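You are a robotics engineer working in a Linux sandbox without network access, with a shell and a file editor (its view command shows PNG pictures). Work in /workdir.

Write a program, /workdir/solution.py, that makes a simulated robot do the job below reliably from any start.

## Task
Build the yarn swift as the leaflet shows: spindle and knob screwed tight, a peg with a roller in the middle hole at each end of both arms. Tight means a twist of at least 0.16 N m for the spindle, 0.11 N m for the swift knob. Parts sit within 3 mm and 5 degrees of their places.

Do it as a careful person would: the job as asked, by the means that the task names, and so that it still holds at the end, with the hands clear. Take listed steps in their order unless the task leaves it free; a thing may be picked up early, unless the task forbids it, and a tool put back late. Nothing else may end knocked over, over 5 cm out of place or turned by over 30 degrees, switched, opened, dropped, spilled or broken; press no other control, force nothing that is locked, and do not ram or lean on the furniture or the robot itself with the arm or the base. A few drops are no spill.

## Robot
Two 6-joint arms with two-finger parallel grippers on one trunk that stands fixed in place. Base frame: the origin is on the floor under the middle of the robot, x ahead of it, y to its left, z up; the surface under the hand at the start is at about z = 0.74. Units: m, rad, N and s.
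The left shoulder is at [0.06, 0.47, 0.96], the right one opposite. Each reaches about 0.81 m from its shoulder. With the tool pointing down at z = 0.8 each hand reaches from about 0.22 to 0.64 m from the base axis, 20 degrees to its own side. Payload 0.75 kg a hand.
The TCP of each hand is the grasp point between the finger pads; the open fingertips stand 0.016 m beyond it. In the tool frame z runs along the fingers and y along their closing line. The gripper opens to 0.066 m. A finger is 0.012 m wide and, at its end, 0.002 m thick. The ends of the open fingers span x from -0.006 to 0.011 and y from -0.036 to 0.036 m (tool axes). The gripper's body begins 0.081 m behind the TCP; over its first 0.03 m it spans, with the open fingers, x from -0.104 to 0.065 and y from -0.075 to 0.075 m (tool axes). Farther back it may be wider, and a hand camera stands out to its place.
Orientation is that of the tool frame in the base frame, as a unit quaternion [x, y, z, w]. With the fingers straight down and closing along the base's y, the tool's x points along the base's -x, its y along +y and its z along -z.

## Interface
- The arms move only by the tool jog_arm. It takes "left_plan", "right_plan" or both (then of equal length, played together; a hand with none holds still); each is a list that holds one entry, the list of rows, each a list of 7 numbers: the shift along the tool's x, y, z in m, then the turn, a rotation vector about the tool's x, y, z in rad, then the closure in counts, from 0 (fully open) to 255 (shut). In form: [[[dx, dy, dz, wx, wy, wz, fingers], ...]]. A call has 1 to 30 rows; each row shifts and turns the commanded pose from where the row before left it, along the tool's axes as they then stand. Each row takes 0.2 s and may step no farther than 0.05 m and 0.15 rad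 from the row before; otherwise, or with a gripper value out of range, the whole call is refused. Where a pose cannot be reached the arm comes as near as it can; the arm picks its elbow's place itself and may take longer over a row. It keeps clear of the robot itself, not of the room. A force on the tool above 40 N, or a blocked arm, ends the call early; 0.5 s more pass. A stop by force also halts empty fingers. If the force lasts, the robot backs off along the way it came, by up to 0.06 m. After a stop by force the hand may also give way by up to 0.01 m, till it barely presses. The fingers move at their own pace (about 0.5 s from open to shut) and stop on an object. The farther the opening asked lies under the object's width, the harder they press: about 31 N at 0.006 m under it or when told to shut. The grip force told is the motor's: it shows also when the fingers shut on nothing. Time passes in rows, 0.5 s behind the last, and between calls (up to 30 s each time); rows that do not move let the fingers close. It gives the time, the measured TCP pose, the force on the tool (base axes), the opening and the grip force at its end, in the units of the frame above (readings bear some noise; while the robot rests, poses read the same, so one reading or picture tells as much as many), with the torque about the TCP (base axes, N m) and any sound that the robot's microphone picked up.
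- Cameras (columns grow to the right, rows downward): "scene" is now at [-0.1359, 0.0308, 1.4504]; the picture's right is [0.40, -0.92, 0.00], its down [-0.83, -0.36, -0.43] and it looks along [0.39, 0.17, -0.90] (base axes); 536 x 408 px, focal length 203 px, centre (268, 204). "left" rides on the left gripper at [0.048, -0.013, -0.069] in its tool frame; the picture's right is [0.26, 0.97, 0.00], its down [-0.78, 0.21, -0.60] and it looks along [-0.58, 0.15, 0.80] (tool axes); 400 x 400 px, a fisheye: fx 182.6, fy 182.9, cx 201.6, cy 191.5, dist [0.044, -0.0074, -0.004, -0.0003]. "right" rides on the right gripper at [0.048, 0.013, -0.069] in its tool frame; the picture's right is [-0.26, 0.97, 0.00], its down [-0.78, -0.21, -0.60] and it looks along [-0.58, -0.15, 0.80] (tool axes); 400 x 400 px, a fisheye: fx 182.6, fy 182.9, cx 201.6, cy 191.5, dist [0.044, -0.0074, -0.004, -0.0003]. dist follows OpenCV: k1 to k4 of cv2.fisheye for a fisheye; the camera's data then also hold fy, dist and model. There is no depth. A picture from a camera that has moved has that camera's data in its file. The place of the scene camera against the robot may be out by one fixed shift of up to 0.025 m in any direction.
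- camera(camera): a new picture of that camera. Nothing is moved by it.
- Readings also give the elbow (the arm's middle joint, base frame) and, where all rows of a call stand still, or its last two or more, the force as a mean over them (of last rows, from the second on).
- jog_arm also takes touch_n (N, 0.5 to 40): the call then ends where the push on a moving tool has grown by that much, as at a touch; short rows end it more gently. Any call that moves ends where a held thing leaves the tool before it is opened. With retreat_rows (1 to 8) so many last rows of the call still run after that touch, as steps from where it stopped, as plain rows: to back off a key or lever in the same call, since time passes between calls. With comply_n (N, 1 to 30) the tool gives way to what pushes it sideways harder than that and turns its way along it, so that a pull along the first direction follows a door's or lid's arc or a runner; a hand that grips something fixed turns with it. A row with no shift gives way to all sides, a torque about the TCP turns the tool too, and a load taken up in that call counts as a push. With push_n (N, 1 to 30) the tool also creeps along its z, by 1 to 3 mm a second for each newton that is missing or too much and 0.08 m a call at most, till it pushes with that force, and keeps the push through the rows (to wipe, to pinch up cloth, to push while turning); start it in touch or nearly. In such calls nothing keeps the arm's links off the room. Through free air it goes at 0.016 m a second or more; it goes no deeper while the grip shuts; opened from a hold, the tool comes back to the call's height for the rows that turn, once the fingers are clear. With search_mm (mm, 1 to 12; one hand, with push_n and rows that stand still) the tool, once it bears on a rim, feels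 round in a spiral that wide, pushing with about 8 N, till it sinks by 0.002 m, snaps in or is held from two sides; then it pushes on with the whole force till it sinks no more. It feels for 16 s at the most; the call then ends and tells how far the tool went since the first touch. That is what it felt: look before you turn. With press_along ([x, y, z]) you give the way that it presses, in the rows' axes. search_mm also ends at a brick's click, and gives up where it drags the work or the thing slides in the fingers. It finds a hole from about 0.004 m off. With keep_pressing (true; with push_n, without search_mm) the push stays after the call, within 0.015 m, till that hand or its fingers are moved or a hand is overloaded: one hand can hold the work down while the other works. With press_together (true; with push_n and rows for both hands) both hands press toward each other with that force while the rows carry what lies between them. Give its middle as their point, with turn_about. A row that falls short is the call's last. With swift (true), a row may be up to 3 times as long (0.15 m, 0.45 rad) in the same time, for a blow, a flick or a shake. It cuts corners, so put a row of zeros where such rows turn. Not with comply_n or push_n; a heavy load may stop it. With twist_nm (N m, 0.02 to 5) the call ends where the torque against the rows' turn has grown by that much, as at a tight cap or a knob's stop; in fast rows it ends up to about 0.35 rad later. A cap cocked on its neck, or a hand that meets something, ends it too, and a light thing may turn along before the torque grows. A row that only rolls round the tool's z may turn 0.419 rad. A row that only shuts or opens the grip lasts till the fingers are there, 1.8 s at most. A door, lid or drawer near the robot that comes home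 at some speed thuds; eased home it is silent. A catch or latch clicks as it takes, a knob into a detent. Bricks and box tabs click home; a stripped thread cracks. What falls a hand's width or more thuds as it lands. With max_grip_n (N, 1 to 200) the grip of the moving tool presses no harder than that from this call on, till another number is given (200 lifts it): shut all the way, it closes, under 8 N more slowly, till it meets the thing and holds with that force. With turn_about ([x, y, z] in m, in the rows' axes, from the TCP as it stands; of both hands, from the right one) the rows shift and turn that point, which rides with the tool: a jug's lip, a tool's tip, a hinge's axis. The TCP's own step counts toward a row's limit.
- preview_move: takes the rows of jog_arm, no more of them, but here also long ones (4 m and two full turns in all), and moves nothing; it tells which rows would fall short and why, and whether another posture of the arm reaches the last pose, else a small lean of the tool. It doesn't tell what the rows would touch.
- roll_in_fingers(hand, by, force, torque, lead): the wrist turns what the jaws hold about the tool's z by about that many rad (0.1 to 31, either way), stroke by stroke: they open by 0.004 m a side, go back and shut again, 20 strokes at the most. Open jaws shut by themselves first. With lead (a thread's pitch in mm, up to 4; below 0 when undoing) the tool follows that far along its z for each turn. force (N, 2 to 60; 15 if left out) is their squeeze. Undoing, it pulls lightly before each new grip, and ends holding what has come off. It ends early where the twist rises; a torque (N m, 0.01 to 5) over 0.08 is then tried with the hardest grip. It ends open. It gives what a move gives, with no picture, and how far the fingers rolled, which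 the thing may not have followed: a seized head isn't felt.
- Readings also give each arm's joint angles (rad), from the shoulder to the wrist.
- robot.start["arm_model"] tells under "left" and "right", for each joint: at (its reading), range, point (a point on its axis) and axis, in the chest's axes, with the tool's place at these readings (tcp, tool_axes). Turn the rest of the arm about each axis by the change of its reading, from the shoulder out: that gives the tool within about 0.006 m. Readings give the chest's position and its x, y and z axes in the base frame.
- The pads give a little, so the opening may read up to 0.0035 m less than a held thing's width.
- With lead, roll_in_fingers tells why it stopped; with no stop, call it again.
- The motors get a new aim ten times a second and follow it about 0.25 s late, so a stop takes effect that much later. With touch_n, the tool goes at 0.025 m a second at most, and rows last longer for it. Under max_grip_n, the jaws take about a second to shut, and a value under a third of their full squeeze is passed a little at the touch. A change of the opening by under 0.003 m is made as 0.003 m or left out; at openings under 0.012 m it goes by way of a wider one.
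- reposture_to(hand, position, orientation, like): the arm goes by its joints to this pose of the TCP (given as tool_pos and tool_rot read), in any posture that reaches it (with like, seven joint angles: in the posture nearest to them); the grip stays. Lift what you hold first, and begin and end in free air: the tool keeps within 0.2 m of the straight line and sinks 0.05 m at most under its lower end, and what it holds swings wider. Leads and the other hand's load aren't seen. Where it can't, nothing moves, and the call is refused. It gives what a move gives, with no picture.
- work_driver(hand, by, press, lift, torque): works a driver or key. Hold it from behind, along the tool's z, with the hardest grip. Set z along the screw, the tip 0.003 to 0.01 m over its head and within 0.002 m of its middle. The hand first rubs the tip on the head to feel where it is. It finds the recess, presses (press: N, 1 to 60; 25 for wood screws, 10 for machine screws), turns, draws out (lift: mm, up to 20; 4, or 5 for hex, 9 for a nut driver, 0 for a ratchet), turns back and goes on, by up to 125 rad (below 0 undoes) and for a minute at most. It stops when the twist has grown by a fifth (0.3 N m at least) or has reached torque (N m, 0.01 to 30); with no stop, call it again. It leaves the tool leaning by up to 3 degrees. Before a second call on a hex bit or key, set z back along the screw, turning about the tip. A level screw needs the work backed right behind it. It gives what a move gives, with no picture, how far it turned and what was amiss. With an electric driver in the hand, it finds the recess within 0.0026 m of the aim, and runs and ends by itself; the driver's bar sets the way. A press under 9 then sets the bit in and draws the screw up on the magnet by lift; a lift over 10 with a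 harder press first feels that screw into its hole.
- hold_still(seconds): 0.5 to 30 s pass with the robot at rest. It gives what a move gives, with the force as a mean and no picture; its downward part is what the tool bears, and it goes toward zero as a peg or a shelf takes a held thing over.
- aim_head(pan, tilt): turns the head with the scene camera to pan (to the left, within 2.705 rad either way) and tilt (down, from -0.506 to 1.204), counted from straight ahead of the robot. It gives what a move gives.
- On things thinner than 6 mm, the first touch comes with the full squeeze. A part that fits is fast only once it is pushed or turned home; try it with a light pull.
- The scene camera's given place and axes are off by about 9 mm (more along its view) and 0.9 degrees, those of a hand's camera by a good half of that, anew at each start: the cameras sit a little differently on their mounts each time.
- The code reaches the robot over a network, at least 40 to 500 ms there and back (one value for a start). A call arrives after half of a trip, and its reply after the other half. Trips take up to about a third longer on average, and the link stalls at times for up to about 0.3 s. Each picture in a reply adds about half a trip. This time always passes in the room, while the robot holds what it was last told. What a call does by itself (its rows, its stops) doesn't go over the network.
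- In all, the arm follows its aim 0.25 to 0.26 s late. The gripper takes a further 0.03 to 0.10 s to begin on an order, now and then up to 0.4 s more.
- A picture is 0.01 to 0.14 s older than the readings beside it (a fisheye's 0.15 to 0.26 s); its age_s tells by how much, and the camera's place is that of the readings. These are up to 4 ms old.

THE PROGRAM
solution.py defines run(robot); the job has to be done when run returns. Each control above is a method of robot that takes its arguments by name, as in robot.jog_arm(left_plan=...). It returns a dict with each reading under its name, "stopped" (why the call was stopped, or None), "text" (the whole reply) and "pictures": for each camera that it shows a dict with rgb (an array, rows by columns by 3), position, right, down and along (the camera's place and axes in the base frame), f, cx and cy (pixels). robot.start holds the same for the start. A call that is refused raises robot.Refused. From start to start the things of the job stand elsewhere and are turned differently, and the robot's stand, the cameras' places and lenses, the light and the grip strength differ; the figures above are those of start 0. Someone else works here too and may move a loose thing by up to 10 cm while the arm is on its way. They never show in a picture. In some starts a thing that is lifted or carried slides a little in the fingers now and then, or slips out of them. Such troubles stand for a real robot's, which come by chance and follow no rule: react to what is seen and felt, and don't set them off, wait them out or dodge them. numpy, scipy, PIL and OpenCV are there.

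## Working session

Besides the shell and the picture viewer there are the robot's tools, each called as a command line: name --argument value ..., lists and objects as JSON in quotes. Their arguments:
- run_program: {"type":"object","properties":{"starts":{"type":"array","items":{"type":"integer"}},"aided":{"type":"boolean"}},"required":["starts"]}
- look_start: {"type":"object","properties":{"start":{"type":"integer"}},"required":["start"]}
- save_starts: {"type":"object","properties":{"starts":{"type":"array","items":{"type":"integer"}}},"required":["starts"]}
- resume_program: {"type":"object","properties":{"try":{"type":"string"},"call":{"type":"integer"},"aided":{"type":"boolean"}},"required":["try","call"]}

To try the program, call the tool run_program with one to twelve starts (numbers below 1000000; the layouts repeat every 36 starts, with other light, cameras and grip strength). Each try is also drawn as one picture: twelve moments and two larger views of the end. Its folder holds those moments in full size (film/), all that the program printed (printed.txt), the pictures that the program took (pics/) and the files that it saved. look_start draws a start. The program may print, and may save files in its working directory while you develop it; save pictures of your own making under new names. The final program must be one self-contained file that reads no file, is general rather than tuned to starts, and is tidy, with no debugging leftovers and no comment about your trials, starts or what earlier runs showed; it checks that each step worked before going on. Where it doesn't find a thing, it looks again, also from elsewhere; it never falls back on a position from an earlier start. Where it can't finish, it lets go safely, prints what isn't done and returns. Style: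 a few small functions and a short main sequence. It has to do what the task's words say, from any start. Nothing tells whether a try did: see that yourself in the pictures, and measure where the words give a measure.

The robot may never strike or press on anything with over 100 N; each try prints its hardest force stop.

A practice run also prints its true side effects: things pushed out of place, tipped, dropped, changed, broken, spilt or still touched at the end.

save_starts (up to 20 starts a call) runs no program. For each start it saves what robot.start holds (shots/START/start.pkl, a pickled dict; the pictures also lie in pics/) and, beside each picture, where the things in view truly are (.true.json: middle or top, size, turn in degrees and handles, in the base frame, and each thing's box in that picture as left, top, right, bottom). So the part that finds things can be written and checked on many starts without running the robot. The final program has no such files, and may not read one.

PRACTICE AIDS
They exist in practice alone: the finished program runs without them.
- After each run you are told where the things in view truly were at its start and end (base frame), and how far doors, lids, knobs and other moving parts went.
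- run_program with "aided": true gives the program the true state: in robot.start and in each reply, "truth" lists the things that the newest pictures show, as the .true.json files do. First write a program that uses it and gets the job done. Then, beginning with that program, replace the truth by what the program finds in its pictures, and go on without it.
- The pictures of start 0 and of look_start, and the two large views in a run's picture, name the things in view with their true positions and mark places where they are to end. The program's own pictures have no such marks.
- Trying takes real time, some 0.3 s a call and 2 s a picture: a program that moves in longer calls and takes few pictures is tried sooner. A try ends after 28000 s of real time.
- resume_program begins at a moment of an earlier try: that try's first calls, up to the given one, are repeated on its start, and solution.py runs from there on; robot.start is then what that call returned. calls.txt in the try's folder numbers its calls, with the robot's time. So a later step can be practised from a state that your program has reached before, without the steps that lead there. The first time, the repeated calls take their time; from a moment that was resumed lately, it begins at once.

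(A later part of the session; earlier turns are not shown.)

```bash
cd /workdir && cat src/h_skills.py
```

```text
# ---------------------------------------------------------------- looking around

# Places of the hand (x, y and yaw in degrees) from which the cameras see all of the table.
POSTS = [(.34, .82, 0), (.48, .8, 90), (.5, .58, 90), (.58, .6, 0), (.33, .47, 0), (.48, .4, -90), (.55, .2, 0),
         (.43, .17, -90), (.32, .12, 0), (.32, -.05, 0), (.32, -.28, 0), (.45, -.33, 90), (.55, -.14, 0), (.42, -.12, 90)]
FAR_POSTS = [(.72, .7, -60), (.7, .15, -60), (.72, -.3, 20)]


def facing(arm, point, yaw=0., tilt=0.):
    """A pose with the fingers down, tilted away from the shoulder."""
    away = heading(point - shoulder(arm.side))
    return frame(point) @ turned(Z, away) @ turned(Y, -tilt * DEG) @ turned(Z, yaw * DEG - away) @ DOWN


def park(arm):
    rest = facing(arm, np.array([.38, .12 + .48 * arm.side, .97]))
    if norm(gap(arm.pose, rest)[:3]) > .05:
        travel(arm, rest)


def go(arm, pose):
    """Clears the other hand away and moves this one to a pose in free air."""
    park(arm.other)
    travel(arm, pose)
    arm.regain_aim()


def calibrate(arm):
    """Finds the hand's camera, if need be with the fingers before other backgrounds."""
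    def attempt():
        arm.regain_aim()
        if arm.find_camera():
            return True
        go(arm, facing(arm, np.array([.38, .15 + .35 * arm.side, .97]), arm.world.random.uniform(-90, 90)))

    persist(arm.world, attempt)


def look_from(world, x, y, yaw, needed=.7):
    """Seeks the missing parts from high over a place, or from as near to it as a hand comes."""
    arm = world.arms[int(y < 0)]
    away = np.array([max(x, .3), y, .96]) - shoulder(arm.side)
    poses = np.array([facing(arm, shoulder(arm.side) + unit(away) * reach, yaw, np.interp(reach, (.52, .72), (0, 45)))
                      for reach in min(norm(away), .7) - np.arange(0, .2, .02)])
    go(arm, poses[np.argmax(Relief(world).room(apply(poses, np.vstack([HOUSING, TIP])), .03) > .02)])
    arm.grip(WIDE)
    view = arm.picture()
    world.follow(view)
    spot_missing(view, world, needed)
    tell_apart(view, world.all(BASE) + world.all(FOOT))
    tell_apart(view, world.all(PALE) + world.all(RED))
    return view


def find_missing(world):
    """Looks for missing parts where they last were, then all over the table, each round from other places."""
    for needed, shift in ((.7, (-.02, .03, 25)), (.62, (.03, -.04, -25)), (.55, (-.05, 0, 50))):
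        last_seen = [(*part.centre[:2], yaw) for yaw in (0, 80) for part in world.known() if part.missing]
        for post in last_seen[:4] + POSTS[::-1] + FAR_POSTS:
            missing = [part.kind for part in world.parts if part.missing]
            if not missing:
                return True
            say('MISSING', missing)  #dev
            look_from(world, *np.add(post, shift), needed)
        for part in world.known():
            part.handled |= part.missing  # it may have been knocked over
    raise DeadEnd(f"the {missing[0]} is not to be found")


# ---------------------------------------------------------------- handling a part

GRIPPED = spread(.8, .3, .6, .2, .5, .3)  # how far a part may shift as the fingers shut on it
IN_FINGERS = spread(.25, .03, .25, .05, .25, .05)  # and then between two looks
IN_SEAT = spread(.5, .5, 1.5, 1, 1, 1)
PLAY = {BASE: 1.5 * ON_TABLE, RACK: 2 * ON_TABLE, FOOT: spread(.1, .1, 0, 0, 0, .7),
        PALE: spread(.1, .1, 0, .4, .4, 3), RED: spread(.1, .1, 0, .2, .2, .7)}
ENGAGED = {FOOT: 18, ROLLER: 40}  # mm past its entry from which a part slides home by itself, if not 8
RETRIES = np.array([(0, 0), (1.5, 0), (-1.5, 0), (0, 1.5), (0, -1.5)]) * MM  # shifts across the tool


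class Seat:
    """Where a part belongs on another one, or on the table; entry is the height in mm at which they first meet."""

    def __init__(self, parent, local, entry=0.):
        self.parent, self.local, self.entry = parent, local, entry * MM

    pose = Node.pose
    beside, stages = np.eye(4), []  # where a part enters and what it passes through, against its final pose

    def over(self, pose, height):
        """A pose drawn back along the seat's axis."""
        return frame(height * (self.pose[:3, 2] if self.parent else Z)) @ pose

    def miss(self, part):
        """The step from the nearest of the part's right poses to its actual one."""
        return min((gap(twin, part.pose) for twin in twins(part, self.pose)), key=norm)

    def has(self, part):
        miss = self.miss(part)
        near = norm(miss[:3] / (3, 3, 5)) < (1 if self.parent else 5) * MM and norm(miss[3:5]) < 6 * DEG
        return near and part.parent is self.parent and not part.missing

    def receive(self, arm, tool):
        """Lowers the held part until the tool has this pose, feeling around where it catches.

        Tells if it is in, or so far in that it slides home by itself.
        """
        roller, height, stirs = arm.load.kind == ROLLER, height_over(arm, tool), 0
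        guided = max(self.entry - ENGAGED.get(arm.load.kind, 8) * MM, 2.5 * MM) if self.parent else np.inf
        while height > 1.2 * MM:
            step = min(9 * MM, height + MM)
            arm.line(self.over(tool, height - step), .003)
            before, height = height, height_over(arm, tool)
            say('sink', 0, height / MM, mm(gap(self.over(tool, height), arm.pose)), arm.force)  #dev
            while before - height < .45 * step:
                if height < guided or stirs == 3:
                    return height < guided
                stirs += 1
                stir(arm, self.over(tool, height + MM), (3 + 2 * stirs if roller else 1.5 + stirs) * MM)
                before, height = height, height_over(arm, tool)
                say('sink', stirs, height / MM, mm(gap(self.over(tool, height), arm.pose)), arm.force)  #dev
        arm.run(arm.joints_for(np.array([tool] * 3)), 4 if self.parent and not roller else 1)
        return True

    def expect(self, part):
        """Notes where a part should come to rest once it is let go."""
        pose = part.pose @ raised(DOWN, part.high[2]) if part.pose[2, 2] < -.7 else part.pose
        if self.parent:
            upright = turn_onto(pose[:3, 2], self.pose[:3, 2]) @ pose[:3, :3]
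            part.put(self.parent, frame(self.pose[:3, 3], upright), IN_SEAT + abs(self.miss(part)[2]) * np.eye(6)[2] / 2)
        elif pose[2, 2] < .7:
            part.put(None, resting(part, part.centre, heading(pose[:3, 2]), True), spread(5, 5, .3, .5, .5, 5), part.centre)
        else:
            part.put(None, resting(part, part.centre, heading(pose[:3, 0]), 2 * (self.pose[2, 2] < -.7)), ON_TABLE)


def height_over(arm, tool):
    return apply(arm.pose, TIP)[2] - apply(tool, TIP)[2]


def stir(arm, tool, radius):
    """Circles and twists about a pose while pushing down lightly."""
    turns = np.arange(1, 25) * np.pi / 4
    steps = np.c_[np.cos(turns), np.sin(turns), np.zeros((24, 3)), 8 * np.sin(turns * .6)]
    arm.run(arm.joints_for(nudge(tool, steps * radius * np.sin(turns / 6)[:, None])), 4)


def top_of(part):
    return max(apply(member.pose, solid.corners)[:, 2].max() for member in part.family() for solid in member.solids)


def unsettle(part, scale=1.):
    """Allows for the shifts that a touch brings about in all that is joined to this part."""
    for member in part.lineage()[-1].family():
        clamped = member.kind == FOOT and part.world.all(SPINDLE)[0].built_in
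        if member.kind in PLAY and not clamped:
            member.loosen(scale * PLAY[member.kind])


def sees(arm, part, scale):
    """Looks whether a part is where it is thought to be; a larger shift is believed only if it fits clearly better."""
    world, view, held = arm.world, arm.picture(), part.parent in arm.world.arms
    doubt = IN_FINGERS if held else IN_SEAT * (not part.built_in) if part.parent or part.pose[2, 2] < .995 else ON_TABLE
    witnesses = [other for other in part.lineage() if other is part or other.kind == RACK]
    before, fits = world.memory(), []
    for more, belief in zip((0, 8, 25) if held else (0, 4, 10), (1, .72, .65)):
        world.recall(before)
        part.loosen((scale + more) * doubt, TIP if held else None)
        if more and isinstance(part.parent, Part):
            unsettle(part, more / 4)
        found = max([other.found for other in world.follow(view) if other in witnesses], default=0)
        found *= part.shown < 20 or part.found > .1
        fits.append((found * belief, world.memory()))
        if found > (.65 if held else .5):
            break
    merit, memory = max(fits, key=lambda fit: fit[0])
    if merit != fits[0][0] or merit < .35: say('NOT SEEN' if merit < .35 else 'SHIFTED', part.kind, part.shown, [round(float(f[0]), 2) for f in fits])  #dev
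    world.recall(memory if merit > .35 else fits[0][1])
    return merit > .35


def lose(part):
    """Gives a part up for lost, and with it the block that it stood in."""
    root = part.lineage()[-1]
    for member in root.family() if root.kind == RACK else [part]:
        member.missing = root.parent is None
    part.mishaps += 1
    raise Trouble(f"the {part.kind} is not where it was thought to be")


def see(arm, part, scale):
    if not sees(arm, part, scale):
        lose(part)
    if part.found < .6: say('WEAK', part.kind, part.shown, part.found, __import__('sys')._getframe(1).f_code.co_name, getattr(part.parent, 'kind', part.parent and 'held'))  #dev


def see_from_both_sides(arm, part):
    above = arm.pose
    for side in (1, -1):
        arm.line(above @ frame((.01, side * .045, 0)))
        sees(arm, part, 0)
    arm.line(above)


def watch(arm, part):
    """Looks from the side at what the other hand holds, whose own camera hardly sees it tip in the fingers."""
    world, holder = arm.world, arm.other.pose
    corners = apply(holder, np.vstack([HOUSING, TIP])) / MM + 30 * np.array([X, Y, -X, -Y])[:, None]
    hand = Body([Solid(np.vstack(corners), "finger", step=999)], np.eye(4))
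    posts, cost = [], []
    for distance, swing, tilt in itertools.product((.18, .21, .24, .28), (0, -.35, .35, -.7, .7), (20, 35, 50)):
        sight = rot((heading(part.centre - shoulder(arm.side)) + swing) * Z) @ X
        posts.append(facing(arm, part.centre - distance * sight + .11 * Z, heading(sight) / DEG, tilt))
        cost.append(10 * distance - 3 * abs(sight @ holder[:3, 1]))
    cost = np.array(cost) + strain(arm, np.array(posts), WIDE, Relief(world, more=[hand]))
    for best in np.argsort(cost)[:8]:
        if cost[best] < 4 and not arm.load and len(way := way_to(arm, posts[best], [hand])):
            arm.grip(WIDE)
            arm.run(way)
            before = world.memory()
            if not sees(arm, part, 12):
                world.recall(before)
            say('WATCHED', cost[best], [int(x) for x in np.unravel_index(best, (4, 5, 3))], part.shown, part.found, mm(gap(before[1][world.nodes.index(part)]['local'], part.local)))  #dev
            return arm.run(way[::-1])


def withdrawn(tool, height):
    """A pose of the tool raised along its pads."""
    across = tool[:3, 1]
    return frame(np.multiply.outer(height, unit(Z - across[2] * across))) @ tool


def check_posture(arm, part):
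    """Tries from close by the other ways in which a part may rest, since from afar it may look alike in all."""
    world, view = arm.world, arm.picture()
    poses = [resting(part, part.centre, yaw, lying) for lying, yaws in postures(part) for yaw in yaws]
    merit, before = part.found + .05, world.memory()
    best = before
    for pose in poses:
        in_line = part.kind not in BARS or abs(pose[:3, 0] @ part.pose[:3, 0]) > .997
        if in_line and pose[:3, 2] @ part.pose[:3, 2] < .9:
            part.put(None, pose, 4 * ON_TABLE, part.centre)
            if world.fit(view, [part], merit):
                merit, best = part.found, world.memory()
            say('POSTURE', pose[2, 2], heading(pose[:3, 2]) / DEG, part.found, merit)  #dev
            world.recall(before)
    if best is not before:
        world.recall(best)
        raise Trouble(f"the {part.kind} lies another way")


def reach_for(arm, part, hold, grasp):
    """Brings the open fingers down around a part."""
    over = min(top_of(part) - apply(part.pose @ grasp, TIP)[2], .035) + .012
    arm.grip(hold.width + 16 * MM)
    go(arm, raised(part.pose @ grasp, over + .04))
    see(arm, part, 0)
    if part.kind in (*BARS, SLEEVE, THRUST, WASHER, KNOB) and part.handled and not part.parent:
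        check_posture(arm, part)
    for trust in (1, .5):
        arm.approach(withdrawn(part.pose @ grasp, over), trust)
    see(arm, part, .3)
    part.handled = True
    for height in (.009, .004, 0):
        arm.line(withdrawn(part.pose @ grasp, height), .005, .5 if height else 0)
        say('at grasp', (apply(arm.pose, TIP) - apply(part.pose @ grasp, TIP)) / MM)  #dev
        if height_over(arm, part.pose @ grasp) > height + 5 * MM:
            part.mishaps += 1
            raise Trouble(f"the fingers have met something beside the {part.kind}")


def squared(part, hold, tool):
    """The pose of a part once the shutting pads have centred it and turned its long axis their way."""
    across, axis = tool[:3, 1], part.pose[:3, 0 if hold.point[0] else 2]
    held = min(apply(part.pose, hold.point * [(1, 1, 1), (-1, 1, 1)]), key=lambda point: norm(point - tool[:3, 3]))
    turn = turn_onto(axis, unit(axis - axis @ across * across))
    return frame(held - (held - tool[:3, 3]) @ across * across, turn) @ frame(-held) @ part.pose


def lift(arm, part):
    """Lifts a gripped part, first drawing it out if it lies under the robot's plate; gives how far it slid in the fingers."""
    points, gripped = lattice(part.low, part.high, .02), part.local
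    inside = PLATE.high[:2] + .015 - abs(apply(part.pose, points)[:, :2])
    if (under := inside[(inside > 0).all(1), 0]).size:
        arm.line(frame((under.max(), 0, .008)) @ arm.pose, .005)
    arm.line(raised(arm.pose, .035), .005)
    sees(arm, part, 0)
    return norm(apply(part.local - gripped, points), axis=1).max()


def take(arm, part, hold, grasp):
    """Grips a part and lifts it; if it slides in the fingers, it goes back on the table."""
    reach_for(arm, part, hold, grasp)
    arm.grip(0)
    say('GRIP', part.kind, arm.opening / MM)  #dev
    unsettle(part)
    if abs(arm.opening + 1.5 * MM - hold.width) > 4 * MM:
        lose(part)
    place, tool = Seat(part.parent, part.local), arm.pose
    part.put(arm, squared(part, hold, tool), GRIPPED, TIP)
    if lift(arm, part) > .012 and not place.parent:
        arm.line(raised(arm.pose, -height_over(arm, tool)), .005)
        let_go(arm, part, place)
        raise Trouble(f"the {part.kind} slides in the fingers")


def line_up(arm, part, seat, twin, shift):
    """Holds the part just over its seat; gives the tool's pose with the part in place."""
    for attempt in range(7):
        if seat.parent and attempt > 1:
            unsettle(seat.parent, .25)
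        if not sees(arm, part, 1) and seat.parent and part.shown > 15:  # else the fingers hide it
            lose(part)
        if seat.parent and seat.parent.lineage()[-1].missing:
            raise Trouble("the swift is not where it was")
        tool = seat.pose @ twin @ inv(part.local)
        aside = shift @ [np.cross(tool[:3, 1], -Z), tool[:3, 1]]
        tool, miss = frame(aside) @ tool, apply(inv(seat.pose), (part.pose @ inv(twin))[:3, 3] - aside)
        say('LINE UP', miss / MM, gap(seat.pose, part.pose @ inv(twin))[3:] / DEG)  #dev
        if attempt > 1 and norm(miss[:2]) < (.5 + .12 * attempt) * MM or attempt and not seat.parent:
            break
        arm.approach(seat.over(tool, seat.entry + (.004 if attempt else .012)), 1 / min(attempt + 1, 3))
    if seat.parent and norm(miss[:2]) > 6 * MM:
        raise Trouble(f"the {part.kind} does not come into line")
    return tool


def let_go(arm, part, seat):
    """Opens the fingers, draws the hand up and sees where the part has come to rest."""
    arm.line(arm.pose)
    seat.expect(part)
    unsettle(part)
    arm.grip(arm.opening + 14 * MM)
    arm.line(withdrawn(arm.pose, .055), .01)
    see(arm, part, 0)


def placings(part, seat, relief):
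    """The strain of putting a held part on its seat, for each twin pose."""
    tools = np.array([twins(part, seat.pose @ stage) for stage in (np.eye(4), *seat.stages)]) @ inv(part.local)
    costs = strain(part.parent, raised(tools, 0 if seat.parent else .005), part.parent.opening + 12 * MM, relief)
    taken = not seat.parent and not relief.bare_under(part, seat.pose, 0)
    return costs[0] + costs[1:].sum(0).clip(0, 8) + NEVER * taken


def put_down(arm, part, seat):
    """Takes the held part to its seat and lowers it, each time a little elsewhere until it goes in."""
    cost = placings(part, seat, Relief(arm.world, but=part.family()))
    if cost.min() >= NEVER:
        raise Trouble(f"the {part.kind} cannot be put in place as it is held")
    twin = seat.beside @ inv(seat.pose) @ twins(part, seat.pose)[cost.argmin()]
    go(arm, seat.over(seat.pose @ twin @ inv(part.local), seat.entry + .035))
    for shift in RETRIES:
        if seat.parent and part.kind in (SPINDLE, PEG, ROLLER):
            sees(arm, part, 1)
            watch(arm.other, part)
        if seat.parent and part.kind == ROLLER:  # from straight above, it hides its peg
            seat.parent.loosen(spread(0, 0, 0, .7, .7, 0))
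            see_from_both_sides(arm, seat.parent)
        if seat.receive(arm, line_up(arm, part, seat, twin, shift)):
            let_go(arm, part, seat)
            say('PLACED', part.kind, mm(seat.miss(part)))  #dev
            return
        say('RETRY', part.kind)  #dev
        arm.line(seat.over(arm.pose, seat.entry + .025 - seat.miss(part)[2]), .005)
        part.loosen(GRIPPED * (1, 1, 1, 1, 6, 1), TIP)
        unsettle(seat.parent)
    raise Trouble(f"the {part.kind} does not go in")


def easiest(seats, cost):
    if not seats:
        raise DeadEnd("there is no room on the table")
    return min(seats, key=cost)


def set_aside(arm):
    """Puts what a hand holds on the table or back into the peg block, wherever that is easiest."""
    world, part, rack = arm.world, arm.load, arm.world.all(RACK)[0]
    relief = Relief(world, but=part.family())
    seats = [Seat(None, place) for place in stopovers(part, relief)]
    if part.kind in (PEG, SPINDLE):
        seats += [Seat(rack, hole, 18) for hole in free_holes(rack, world.known())]
    put_down(arm, part, easiest(seats, lambda seat: placings(part, seat, relief).min()))


def back_off(world):
    """After a mishap, lifts the hands clear and gives up for lost what they no longer hold."""
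    for arm in world.arms:
        if arm.load:
            arm.take_in(arm.robot.hold_still(seconds=1))
        if (part := arm.load) and arm.opening < EMPTY:
            part.put(None, resting(part, part.centre, heading(part.pose[:3, 0]), part.kind in (SPINDLE, PEG)), ON_TABLE)
            part.missing = True
        if not arm.load and arm.closure == 255:
            arm.grip(arm.opening + 12 * MM)
        if arm.pose[2, 3] < .94:
            arm.run(arm.joints_for(withdrawn(arm.pose, [.01, .02, .03, .04])).clip(LOWEST + .15, HIGHEST))
        arm.regain_aim()
    unsettle(world.all(BASE)[0])


def persist(world, attempt, times=8):
    """Repeats an attempt until it tells that its work is done, backing off after each mishap."""
    trouble = None
    for _ in range(times):
        try:
            if trouble:
                back_off(world)
            trouble = None
            if attempt():
                return
        except Trouble as mishap:
            trouble = mishap
            say('TROUBLE', trouble)  #dev
    raise DeadEnd(trouble or "it does not come out right")


def drag(part):
    """Slides a part that the fingers cannot get around into the open, with the shut fingertips on its top."""
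    world, relief = part.world, Relief(part.world, but=[part])
    ways = rot(np.outer(np.arange(16) * np.pi / 8, Z)) @ X
    poses = frame(np.multiply.outer((.015, .03, .05, .08), ways)) @ part.pose
    free = sum(relief.bare_under(part, poses, margin).sum(0) for margin in (0, .006, .01, .02, .035))
    way = ways[np.argmax(free + ways @ unit((.42, .3, TABLE) - part.centre))]
    aside = .03 * part.pose[:3, 0] if part.kind in BARS else (.009 if part.kind in (THRUST, WASHER) else -.4 * part.high[1]) * way
    top = frame(aside * (1, 1, 0) + (top_of(part) - part.centre[2]) * Z) @ turned(Z, heading(way))
    tools = np.vstack(top @ turned(Y, np.arange(-30, 41, 10)[:, None] * DEG) @ turned(Z, np.arange(8) * np.pi / 4) @ DOWN @ frame(-TIP))
    cost = np.array([strain(arm, frame(part.centre + .004 * Z) @ tools, 0, relief) for arm in world.arms])
    say('DRAG', part.kind, part.centre / MM, way, free.max(), cost.min())  #dev
    if part.parent or not free.max() or cost.min() >= NEVER:
        raise DeadEnd(f"no hand can get the {part.kind} to its place")
    arm, tool = world.arms[cost.min(1).argmin()], tools[cost.min(0).argmin()]
    go(arm, frame(part.centre) @ tool @ frame(-.08 * Z))
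    arm.grip(WIDE)
    see(arm, part, 0)
    tool = frame(part.centre) @ tool
    arm.grip(0)
    arm.approach(tool @ frame(-.02 * Z), 1)
    arm.line(tool, .004)
    part.handled = part.missing = True
    arm.run(arm.joints_for(frame(np.outer(np.linspace(-.015, .05, 14).clip(0), way)) @ tool), 5)
    say('DRAGGED', arm.force, (apply(arm.pose, TIP) - apply(tool, TIP)) / MM)  #dev
    arm.line(withdrawn(arm.pose, .055), .01)


def make_way(part, goal, waiting):
    """Moves aside as little as it takes for a hand to get at a part, but none of those that are waiting for that."""
    world, waiting = part.world, [*waiting, *part.lineage()]
    block = [member for other in world.known(but=waiting) if other.kind == RACK for member in other.family()]
    loose = [other for other in world.known(but=waiting + block) if other.parent is None and other.family() == [other]]
    small = [other for other in loose if other.kind not in BARS]
    arms = [other for other in loose if other.kind in (PALE, RED)]
    for others in (small, block, small + block, small + arms):
        cost, *_, grasp, _ = route(part, goal, without=others)
        if cost < NEVER:
            break
    else:
        return fetch_from_under_arms(part, goal) or drag(part)
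    points = apply(part.pose @ grasp, np.vstack([HOUSING, finger_points(WIDE)]))
    hand = Body([Solid(points[points[:, 2] < TABLE + .11] / MM, "finger", step=999)], np.eye(4))
    for other in others:
        if other.parent is None and Relief(world, but=world.known(but=other.family())).room(points, .01) < 4 * MM:
            relief = Relief(world, but=other.family(), more=[hand, Body(part.solids, goal)])
            first = holds(other, other.pose, Relief(world, but=other.family())).min(2)
            say('MAKE WAY', other.kind)  #dev
            seats = [Seat(None, place) for place in stopovers(other, relief)]
            bring(other, easiest(seats, lambda seat: (first + holds(other, seat.pose, relief).min(2)).min()), waiting)


def bring(part, seat, waiting=()):
    """Gets a part to its seat, from wherever it is, and the peg block back if that had to make way."""
    world, goals = part.world, []
    block, homes = world.all(RACK)[0], []

    def attempt():
        part.seat = seat
        if part.parent not in world.arms:
            find_missing(world)
            if seat.has(part):
                return True
            cost, arm, hold, grasp, stop = route(part, seat.pose)
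            if cost >= NEVER:
                homes.append(Seat(None, block.pose))
                make_way(part, seat.pose, waiting)
                return False
            goals[:] = [seat if stop is None else Seat(None, stop)] * 3
            take(arm, part, hold, grasp)
        if goals:
            put_down(part.parent, part, goals.pop())
        else:
            set_aside(part.parent)
        return seat.has(part)

    persist(world, attempt, 12)
    if homes and part is not block:
        bring(block, homes[0])
    checkpoint(world, 'done ' + part.kind)  #dev


def stack(part, seat):
    """Brings a part to a seat on which it is to stay."""
    bring(part, seat)
    part.build_in(seat.local[2, 3])
```

```bash
cd /workdir && cat src/f_plan.py src/j_main.py
```

```text
# ---------------------------------------------------------------- room to move

CELL, CORNER, GRID = 2 * MM, np.array([-.1, -.9]), (1050, 550)
DOWN = turned(Y, np.pi)


def cells(points):
    return ((points[..., :2] - CORNER) / CELL).round().astype(int).clip(0, np.array(GRID[::-1]) - 1)


def disc(radius):
    return cv2.getStructuringElement(cv2.MORPH_ELLIPSE, (2 * round(radius / CELL) + 1,) * 2)


def heights_of(bodies):
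    """A map of how high these bodies stand."""
    heights = np.full(GRID, TABLE, np.float32)
    solids = [apply(body.pose, solid.corners) for body in bodies for solid in body.solids]
    for corners in sorted(solids, key=lambda corners: corners[:, 2].max()):
        cv2.fillConvexPoly(heights, cv2.convexHull(cells(corners).astype(np.int32)), corners[:, 2].max())
    return heights


class Relief:
    """The heights of all that stands in the way of a hand."""

    def __init__(self, world, but=(), more=()):
        self.widened = {0: np.maximum(world.backdrop, heights_of([PLATE, MOUNTS, *world.known(but), *more]))}

    def room(self, points, margin):
        """How far the lowest of these points is above all that stands within the margin."""
        if margin not in self.widened:
            self.widened[margin] = cv2.dilate(self.widened[0], disc(margin))
        column, row = np.moveaxis(cells(points), -1, 0)
        return (points[..., 2] - self.widened[margin][row, column]).min(-1)

    def bare_under(self, body, poses, margin):
        """Whether the table is free under a body in each of these poses."""
        points = apply(poses, lattice(body.low, body.high, .02))
        return self.room(points * (1, 1, 0) + (TABLE + MM) * Z, margin) > 0


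def lattice(low, high, spacing):
    counts = np.ceil(np.subtract(high, low) / spacing).astype(int) + 1
    return np.array(list(itertools.product(*map(np.linspace, low, high, counts))))


def finger_points(opening):
    ends = np.array([solid.corners for solid in fingers(opening)]).reshape(2, 2, 2, 2, 3)
    along, across = np.array([0, .06, .13, .2, .3, .42, .55, .7, .85, 1, 1.15]), np.linspace(0, 1, 5)
    return np.einsum("ai,bj,faybk->fyijk", [1 - along, along], [1 - across, across], ends).reshape(-1, 3)


# Points on the hand's rail, camera, bracket and wrist.
HOUSING = np.vstack([lattice((-38, -82, -110), (35, 82, -76), (19, 19, 40)), lattice((35, -32, -90), (68, 32, -66), (19, 19, 40)),
                     lattice((-112, -34, -132), (-38, 34, -92), (19, 19, 40)), lattice((-45, -45, -240), (45, 45, -150), 45)]) * MM


def way_to(arm, goal, obstacles=()):
    """Joint angles that take the hand up, over all that is in the way, and down to a pose; none if it is blocked."""
    load, start = arm.load, arm.pose
    relief = Relief(arm.world, load.family() if load else (), obstacles)
    points = np.vstack([HOUSING, finger_points(arm.opening)[::4]])
    if load:
        points = np.vstack([points, apply(load.local, lattice(load.low, load.high, .03))])
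    elbow = np.clip(min(arm.joints[2], arm.joints_for(goal)[2]), LOWEST[2], .7)
    unsure = any(part.missing for part in arm.world.parts)
    detours = [(.5, 0), *itertools.product((.5, .25, .75), (-.06, .06, -.12))]  # where along the way it bows, and how far
    for margin, level, (where, bow) in itertools.product((.02, .004), np.arange(.9 if unsure else .78, 1.1, .02), detours):
        tops = [raised(pose, max(0, level - pose[2, 3])) for pose in (start, goal)]
        first, last = arm.joints_for(np.array(tops), elbow).clip(LOWEST, HIGHEST)
        middle = backward(arm.side, frame(bow * X) @ forward(arm.side, first + where * (last - first))[0], elbow)
        steps = max(abs(last - first).max() / .12, norm(gap(*tops)[:3]) / .03) * (1 + 4 * abs(where - .5))
        share = np.linspace(0, 1, int(steps) + 2)[:, None]
        across = (first + share * (last - first) + share * (1 - share) * (4 * middle - 2 * (first + last))).clip(LOWEST, HIGHEST)
        if relief.room(apply(arm.pose_at(across), points), margin).min() > .018:
            up, down = (arm.joints_for(between(*ends, .025), elbow) for ends in ((start, tops[0]), (tops[1], goal)))
            return np.vstack([up, across[1:], down]).clip(LOWEST, HIGHEST)
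    return []


def travel(arm, goal):
    if not len(way := way_to(arm, goal)):
        raise Trouble("no free way for the hand")
    arm.run(way)


# ---------------------------------------------------------------- choosing grasps

TIP = np.array([3.5, 0, 16.9]) * MM
PITCHES = np.array([0, *[sign * angle for angle in (10, 20, 28, 35, 45, 55, 65, 78, 90, 102, 115, 125, 135, 150, 165)
                         for sign in (1, -1)], 180]) * DEG
NEVER = 1e3


class Hold:
    """Where the pads take a part, how far the fingertips go beyond, its width there, and the prices of some pitches."""

    def __init__(self, along, height, bite, width, prices=((0, 0),), roll=0):
        self.point, self.bite, self.width = np.array([along, 0, height]) * MM, bite * MM, width * MM
        self.prices, self.roll = np.interp(PITCHES / DEG, *zip(*prices))[:, None], rot(roll * DEG * X)


HARD_TO_SEE = (-102, 2), (-90, 0), (-20, 0), (10, .5), (90, .5), (102, 2)
BY_THE_STUB = Hold(0, 8, 4, 8, ((-102, 1.2), (-101, NEVER), (101, NEVER), (102, 1.2)))
FROM_THE_SIDES = [Hold(33, 10, 0, 20, ((-90, NEVER), (-89, 0), (89, 0), (90, NEVER)), roll) for roll in (90, -90)]
HOLDS = {
    **dict.fromkeys(BARS, [Hold(33, 10, 5, 28), *FROM_THE_SIDES]), SPINDLE: [Hold(0, 26, 6, 28), BY_THE_STUB],
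    SLEEVE: [Hold(0, 10, 6, 26)], THRUST: [Hold(0, 5, 4, 44)], WASHER: [Hold(0, 5, 4, 26)], KNOB: [Hold(0, 9, 6, 34)],
    PEG: [Hold(0, 58, 7, 10, HARD_TO_SEE)], ROLLER: [Hold(0, 49, 9, 32, HARD_TO_SEE)], RACK: [Hold(0, 18, 8, 60)]}


def twins(part, pose):
    """The poses in which the part looks and fits the same."""
    if part.kind in OBLONG:
        return pose @ turned(Z, [0, np.pi] if part.kind in BARS else [0])
    level = np.arctan2(pose[2, 1], pose[2, 0]) if abs(pose[2, 2]) < .7 else 0
    poses = pose @ turned(Z, level + np.arange(24) * 15 * DEG)
    return poses if part.kind in (SPINDLE, KNOB) else np.vstack([poses, poses @ raised(DOWN, part.high[2])])


def tool_on(hold, poses, pitch):
    """The tool's poses for holding a part that has these poses, drawn back so that the fingertips clear the table."""
    tools = poses @ frame(hold.point, hold.roll) @ turned(Y, pitch) @ DOWN @ frame(hold.bite * Z - TIP)
    tips = np.vstack([solid.corners[:4] for solid in fingers(hold.width + 10 * MM)])
    low = (TABLE + MM - apply(tools, tips)[..., 2].min(-1)) / np.maximum(-tools[..., 2, 2], .1)
    return tools @ frame(np.multiply.outer(low.clip(0, hold.bite), -Z))


def strain(arm, tools, opening, relief):
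    """How awkward these poses of the tool are: tilted, near a joint's limit or close to things."""
    cost, some = np.full(tools.shape[:-2], NEVER), tools[..., 2, 2] < -.3
    some[some] = leeway(backward(arm.side, tools[some])) > -.1
    if some.any():
        joints = arm.joints_for(tools[some])
        lifted = arm.joints_for(raised(tools[some], .09))
        free = np.min([leeway(joints), (joints[:, 2] - LOWEST[2]) / 2.5, (lifted[:, 2] - LOWEST[2]) / 2 + .04], 0)
        cost[some] = (2 * np.arccos(-tools[some, 2, 2].clip(-1, 1)) ** 2 + .03 * joints[:, 5] ** 2
                      + np.interp(free, (.02, .07, .3), (5, 1, 0), left=NEVER))
    tips = finger_points(opening)
    for points, beside, below, price in ((tips, 0, -3, NEVER), (HOUSING, 4, 0, NEVER), (tips, 2, 0, 4), (HOUSING, 10, 4, 4),
                                         (tips, 6, 0, .6), (HOUSING, 20, 12, .6), (tips, 10, 0, .3)):
        some = cost < NEVER
        cost[some] += price * (relief.room(apply(tools[some], points), beside * MM) < below * MM)
    return cost


def holds(part, pose, relief):
    """The strain of holding a part in this pose, for each arm, each hold at each pitch, and each twin pose."""
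    poses = twins(part, pose)
    return np.hstack([[strain(arm, tool_on(hold, poses, PITCHES[:, None]), hold.width + 14 * MM, relief) + hold.prices
                       for arm in part.world.arms] for hold in HOLDS[part.kind]])


def resting(part, spot, yaw=0., lying=False):
    """The pose of a part on the table with its middle over this spot; lying counts the quarter turns from upright."""
    crosswise = at(0, 90 if lying and part.kind in BARS else 0)
    pose = turned(Z, yaw) @ turned(Y, (98 if part.kind == SPINDLE else 90) * DEG * lying) @ crosswise
    corners = apply(pose, np.vstack([solid.corners for solid in part.solids]))
    return frame([*(spot[:2] - apply(pose, (part.low + part.high) / 2)[:2]), TABLE - corners[:, 2].min()]) @ pose


def free_places(part, relief, middle, count, yaw=0., lying=False):
    """Poses of a part on bare table, well apart, near this middle and if possible with room around."""
    spots = lattice((.24, -.45), (.58, .85), .012)
    poses = frame(np.c_[spots, np.zeros(len(spots))]) @ resting(part, np.zeros(2), yaw, lying)
    cost, found = norm((spots - middle[:2]) * [.6, 1], axis=1), []
    for margin, price in ((.01, NEVER), (.02, .06), (.035, .04)):
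        cost[cost < NEVER] += price * ~relief.bare_under(part, poses[cost < NEVER], margin)
    while len(found) < count and cost.min() < NEVER:
        found.append(poses[cost.argmin()])
        cost[norm(spots - spots[cost.argmin()], axis=1) < .06] = NEVER
    return found


def stopovers(part, relief):
    """Poses on the table in which a part could be set down and taken anew; a bar on its side is tilted so that it tips upright."""
    stands = part.kind not in (SPINDLE, PEG)
    lies = (part.pose[2, 2] < .8 or not stands) * (.45 if part.kind in BARS else 1)
    on_its_head, stops = part.kind == KNOB and part.pose[2, 2] < -.7, []
    for middle in np.array([(.32, 0), (.36, .45), (.36, -.25)]):
        stops += free_places(part, relief, middle, stands * (4 if middle[1] else 7), lying=2 * on_its_head)
        for yaw in np.arange(8 if lies or part.kind in OBLONG else 0) * np.pi / 4:
            stops += free_places(part, relief, middle, 2, yaw, lies)
    return stops


def route(part, goal, without=()):
    """The easiest way to bring a part to a goal, if need be setting it down to change hand or grasp.

    Gives the strain and the first leg: the arm, the hold, the tool's pose on the part and the stopover, if any.
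    """
    world = part.world
    relief = Relief(world, but=[*part.family(), *without])
    first, last = holds(part, part.pose, relief), holds(part, goal, relief).min(2)
    first += world.random.random(first.shape) * max(part.mishaps - 1, 0)  # what keeps failing is tried another way
    stops = [None] + (stopovers(part, relief) if (first.min(2) + last).min() > 2 else [])
    ends = [last] + [holds(part, stop, relief).min(2) + .7 for stop in stops[1:]]
    ends = np.array(ends)
    onward = np.r_[0, [NEVER] * (len(ends) - 1)]
    for _ in range(2):
        onward = np.minimum(onward, ((ends[:, None] + ends).min((2, 3)) + onward).min(1))
    total = first + (ends + onward[:, None, None])[..., None]
    stop, arm, way, twin = np.unravel_index(total.argmin(), total.shape)
    hold, pitch = HOLDS[part.kind][way // len(PITCHES)], PITCHES[way % len(PITCHES)]
    grasp = inv(part.pose) @ tool_on(hold, twins(part, part.pose)[twin], pitch)
    say('route', part.kind, total.min(), 'stop', stop, world.arms[arm].name, 'pitch', pitch / DEG, 'width', hold.width / MM)  #dev
    return total.min(), world.arms[arm], hold, grasp, stops[stop]


# ---------------------------------------------------------------- the job

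def survey(world):
    """find the parts"""
    posts = list(POSTS)

    def attempt():
        while posts:
            map_table(look_from(world, *posts.pop(0)), world)
        return find_missing(world)

    for arm in world.arms:
        calibrate(arm)
    persist(world, attempt)
    world.table = world.backdrop < TABLE + MM
    block = world.all(RACK)[0]
    if sum(peg.local[0, 3] for peg in world.all(PEG)) < 0:
        block.turn_round()


def lay_cross(world):
    """lay the cross foot on the base"""
    base, foot = world.all(BASE) + world.all(FOOT)
    site = choose_site(base, foot)
    clear_site(world, site)
    bring(base, Seat(None, site))
    if base.pose[:3, 0] @ site[:3, 0] < 0:
        base.turn_round()
    stack(foot, Notch(base, at(0, 90), 20))


def fit_spindle(world):
    """screw in the spindle"""
    base, spindle = world.all(BASE) + world.all(SPINDLE)
    bring(spindle, Seat(base, at(7), 10))
    screw_tight(world.arms[0], spindle, home=2, level=25, push=6, needed=.16)


def stack_arms(world):
    """put on the sleeve, the washers and the arms"""
    base, sleeve, thrust, pale, red, washer = (world.all(kind)[0] for kind in (BASE, SLEEVE, THRUST, PALE, RED, WASHER))
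    stack(sleeve, Seat(base, at(36), 70))
    stack(thrust, Seat(base, at(56), 50))
    for part in [washer, *world.all(KNOB), *world.all(ROLLER)]:
        persist(world, lambda: find_missing(world))
        lay_ready(part, *built_before(part, base.pose))
    stack(pale, Seat(base, at(64), 42))
    if pale.local[0, 0] < 0:
        pale.turn_round()
    stack(red, Seat(pale, at(0, 90), 32))
    stack(washer, Seat(base, at(84), 22))


def fit_knob(world):
    """screw on the knob"""
    base, knob = world.all(BASE) + world.all(KNOB)
    bring(knob, Seat(base, at(101), 5))
    screw_tight(world.arms[0], knob, home=94, level=99, push=3, needed=.11)


def fit_pegs(world):
    """press in the pegs"""
    pale, red = world.all(PALE) + world.all(RED)
    for quarter, peg in enumerate(sorted(world.all(PEG), key=lambda peg: norm(peg.centre - pale.centre))):
        turn_arms(world.arms[0], pale, -quarter * np.pi / 2)
        holes = [Hole(bar, x) for bar in (pale, red) for x in (-150, 150)]
        hole = max(holes, key=lambda hole: (inv(pale.parent.pose) @ hole.pose)[0, 3])
        persist(world, lambda: bring(peg, hole) or press(peg, hole), 4)


def fit_rollers(world):
    """put the rollers on the pegs"""
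    pale, rollers = world.all(PALE)[0], world.all(ROLLER)
    for quarter in (3, 2, 1, 0):
        turn_arms(world.arms[0], pale, -quarter * np.pi / 2)
        peg = max(world.all(PEG), key=lambda peg: (inv(pale.parent.pose) @ peg.pose)[0, 3])
        seat = Seat(peg, at(20 - peg.local[2, 3] / MM), 69)
        roller = min(rollers, key=lambda roller: holds(roller, roller.pose, Relief(world, but=[roller])).min())
        bring(roller, seat)
        rollers.remove(roller)
    turn_arms(world.arms[0], pale, 0)


def stand_clear(world):
    """set down whatever is still held and take the hands away"""
    def attempt():
        for arm in world.arms:
            if arm.load:
                set_aside(arm)
            park(arm)
        return True

    persist(world, attempt, 3)


STEPS = [survey, lay_cross, fit_spindle, stack_arms, fit_knob, fit_pegs, fit_rollers]


def run(robot):
    world, undone = World(), list(STEPS)
    for name in ("left", "right"):
        Arm(world, robot, name)
    try:
        try:
            while undone:
                undone[0](world)
                del undone[0]
        finally:
            stand_clear(world)
    except (Trouble, DeadEnd, robot.Refused) as reason:
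        print(f"Stopped: {reason}. Not done:", "; ".join(step.__doc__ for step in undone or [stand_clear]))
```

View /workdir/runs/063_start5023/film.png

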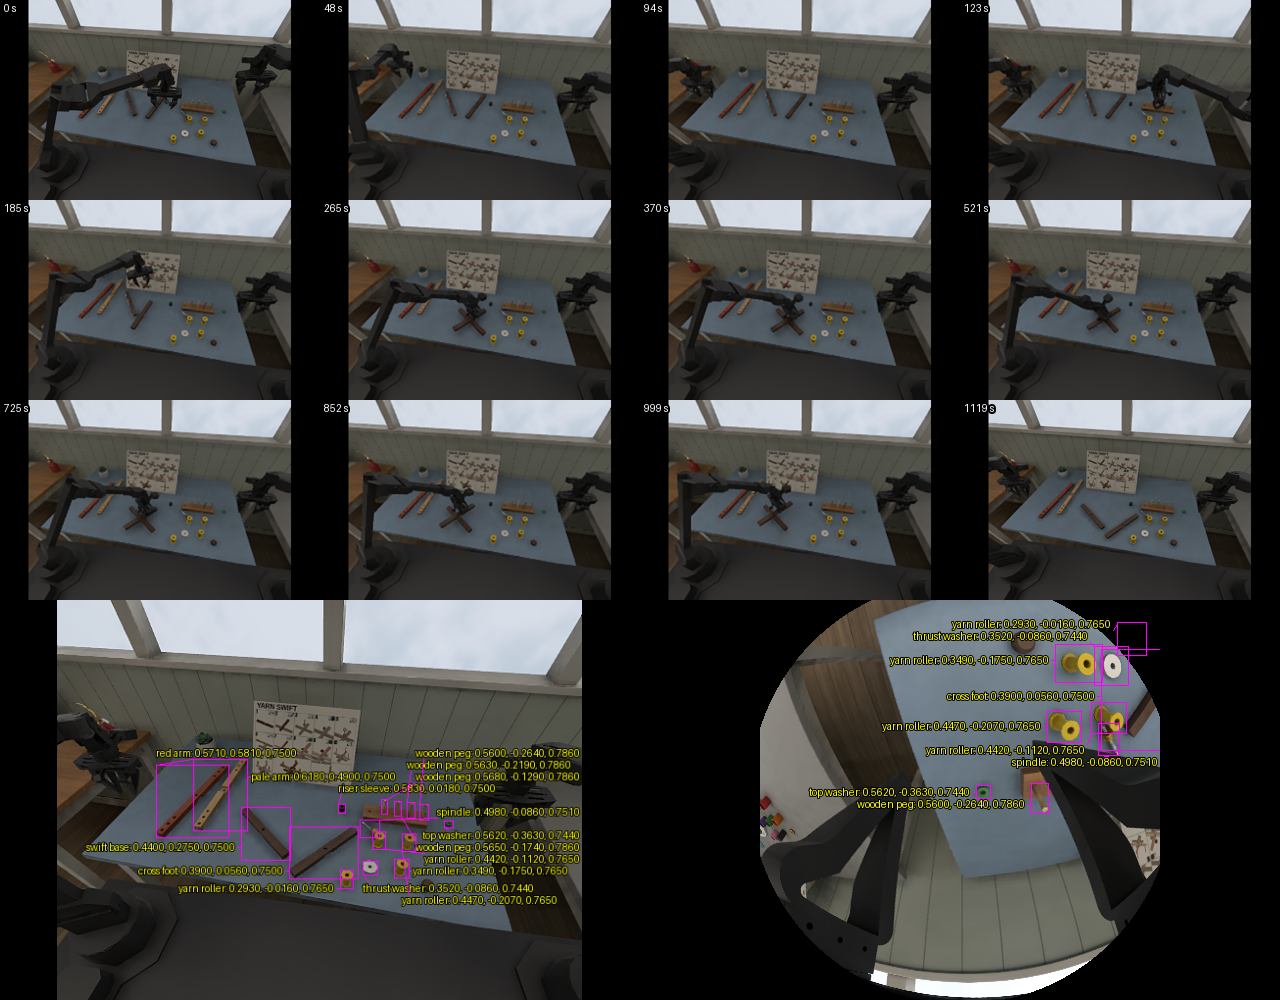

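View /workdir/runs/063_start5032/film.png

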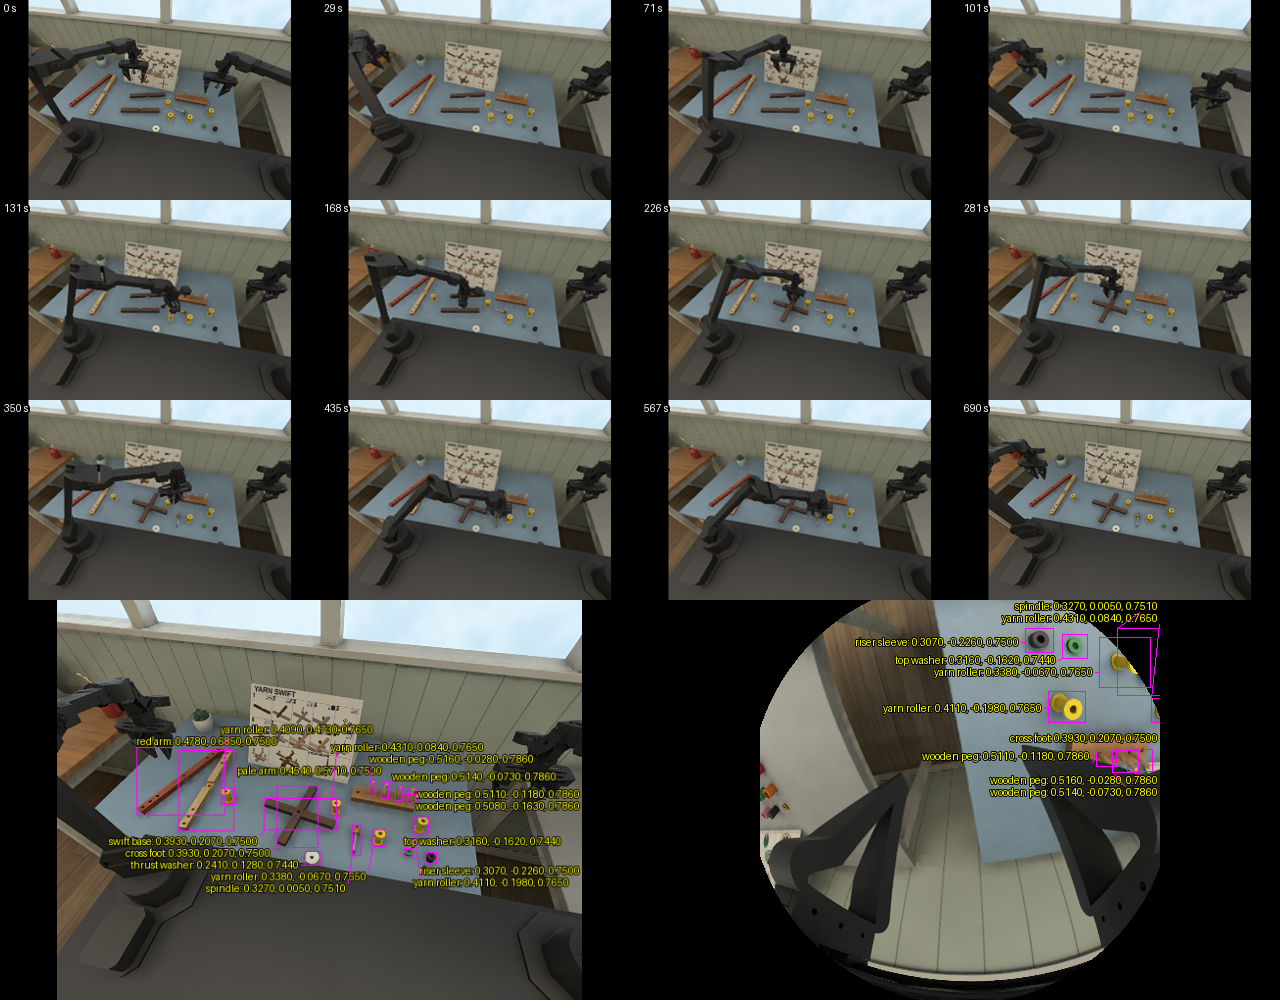

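```bash
cd /workdir && ls dev; cat dev/mk.sh dev/final.sh; head -c 1500 runs/063_start5023/calls.txt; echo; ls runs/063_start5023/pics | wc -l; ls runs/063_start5023/pics | tail -5; cat runs/063_start5023/pics/$(ls runs/063_start5023/pics | grep json | tail -1)
```

```text
allt.pkl
armfit.py
armrows.pkl
base0.py
base1.py
bias.py
bias2.py
both.sh
bundle.pkl
bundle.py
cam.py
colfit.py
core0.py
drop.py
dry.py
ed.py
final.sh
finder.py
finger.py
fitted.pkl
fitted.txt
foot.py
footerr.py
harness.py
held.py
jfit.py
joints.py
k0.py
l
lean.py
lg
lib.py
m.py
maps.py
mk.sh
mont.py
mounts.pkl
ov.py
parts0.py
raw.py
refind.py
relook.py
replay.py
sinks.py
sinks2.py
sm.py
stats.py
tr.py
why.py
worlds.py
x0.py
x61.py
xbar.py
xdrag.py
xdrop.py
#!/bin/bash
# dev build: sources + harness + given experiment
cd /workdir; (echo "import os; os.environ['OPENBLAS_NUM_THREADS']='1'"; cat src/*.py dev/harness.py "$@") > solution.py; python3 -c "import ast;ast.parse(open('solution.py').read())"
#!/bin/bash
# final build: sources without dev lines
cd /workdir; cat src/*.py | grep -v '#dev$' > solution.py; python3 -c "import ast;ast.parse(open('solution.py').read())"; grep -nE '\b(say|DEV|note|checkpoint|mm|near_truth)\(' solution.py; wc solution.py
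1 0.8 s reposture_to
2 1.9 s jog_arm
3 2.1 s camera
4 3.3 s jog_arm
5 3.5 s camera
6 4.7 s jog_arm
7 4.9 s camera
8 6.0 s reposture_to
9 7.1 s jog_arm
10 7.3 s camera
11 8.5 s jog_arm
12 8.7 s camera
13 9.8 s jog_arm
14 10.0 s camera
15 12.2 s jog_arm
16 18.5 s jog_arm
17 18.6 s camera
18 28.6 s jog_arm
19 28.8 s camera
20 37.5 s jog_arm
21 37.7 s camera
22 47.7 s jog_arm
23 47.9 s camera
24 55.9 s jog_arm
25 56.1 s camera
26 65.1 s jog_arm
27 65.3 s camera
28 74.3 s jog_arm
29 74.5 s camera
30 81.1 s jog_arm
31 81.3 s camera
32 87.6 s jog_arm
33 87.8 s camera
34 94.3 s jog_arm
35 97.6 s jog_arm
36 97.8 s camera
37 102.1 s jog_arm
38 102.3 s camera
39 108.1 s jog_arm
40 108.3 s camera
41 115.5 s jog_arm
42 115.6 s camera
43 120.6 s jog_arm
44 120.8 s camera
45 122.9 s jog_arm
46 128.0 s jog_arm
47 134.7 s jog_arm
48 137.4 s jog_arm
49 137.6 s camera
50 140.2 s jog_arm
51 142.7 s jog_arm
52 142.8 s camera
53 144.6 s jog_arm
54 145.7 s jog_arm
55 146.6 s jog_arm
56 147.6 s jog_arm
57 149.9 s jog_arm
58 150.1 s camera
59 152.6 s jog_arm
60 154.3 s hold_still
61 155.3 s jog_arm
62 156.8 s jog_arm
63 157.8 s reposture_to
64 164.5 s jog_arm
65 166.0 s jog_arm
66 167.7 s jog_arm
67 167.9 s camera
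68 172.2 s jog_arm
69 174.5 s jog_arm
70 174.7 s camera
71 175.1 s camera
72 177.7 s jog_arm
73 180.2 s jog_arm
74 180.4 s camera
75 182.4 s jog_arm
76 185.1 s jog_arm
77 187.0 s jog_arm
78 187.2 s camera
79 191.6 s jog_arm
80 194.1 s jog_arm
81 194.3 s camera
82 194.7 s camera
83 197.3 s j
364
593_left.png
595_left.json
595_left.png
602_left.json
602_left.png
{"position": [0.364, 0.0752, 0.8661], "right": [0.5312, 0.8433, -0.0818], "down": [0.5423, -0.2643, 0.7975], "along": [0.651, -0.468, -0.5977], "f": 182.6, "cx": 201.6, "cy": 191.5, "fy": 182.9, "dist": [0.044, -0.0074, -0.004, -0.0003], "model": "fisheye", "age_s": 0.237}
```

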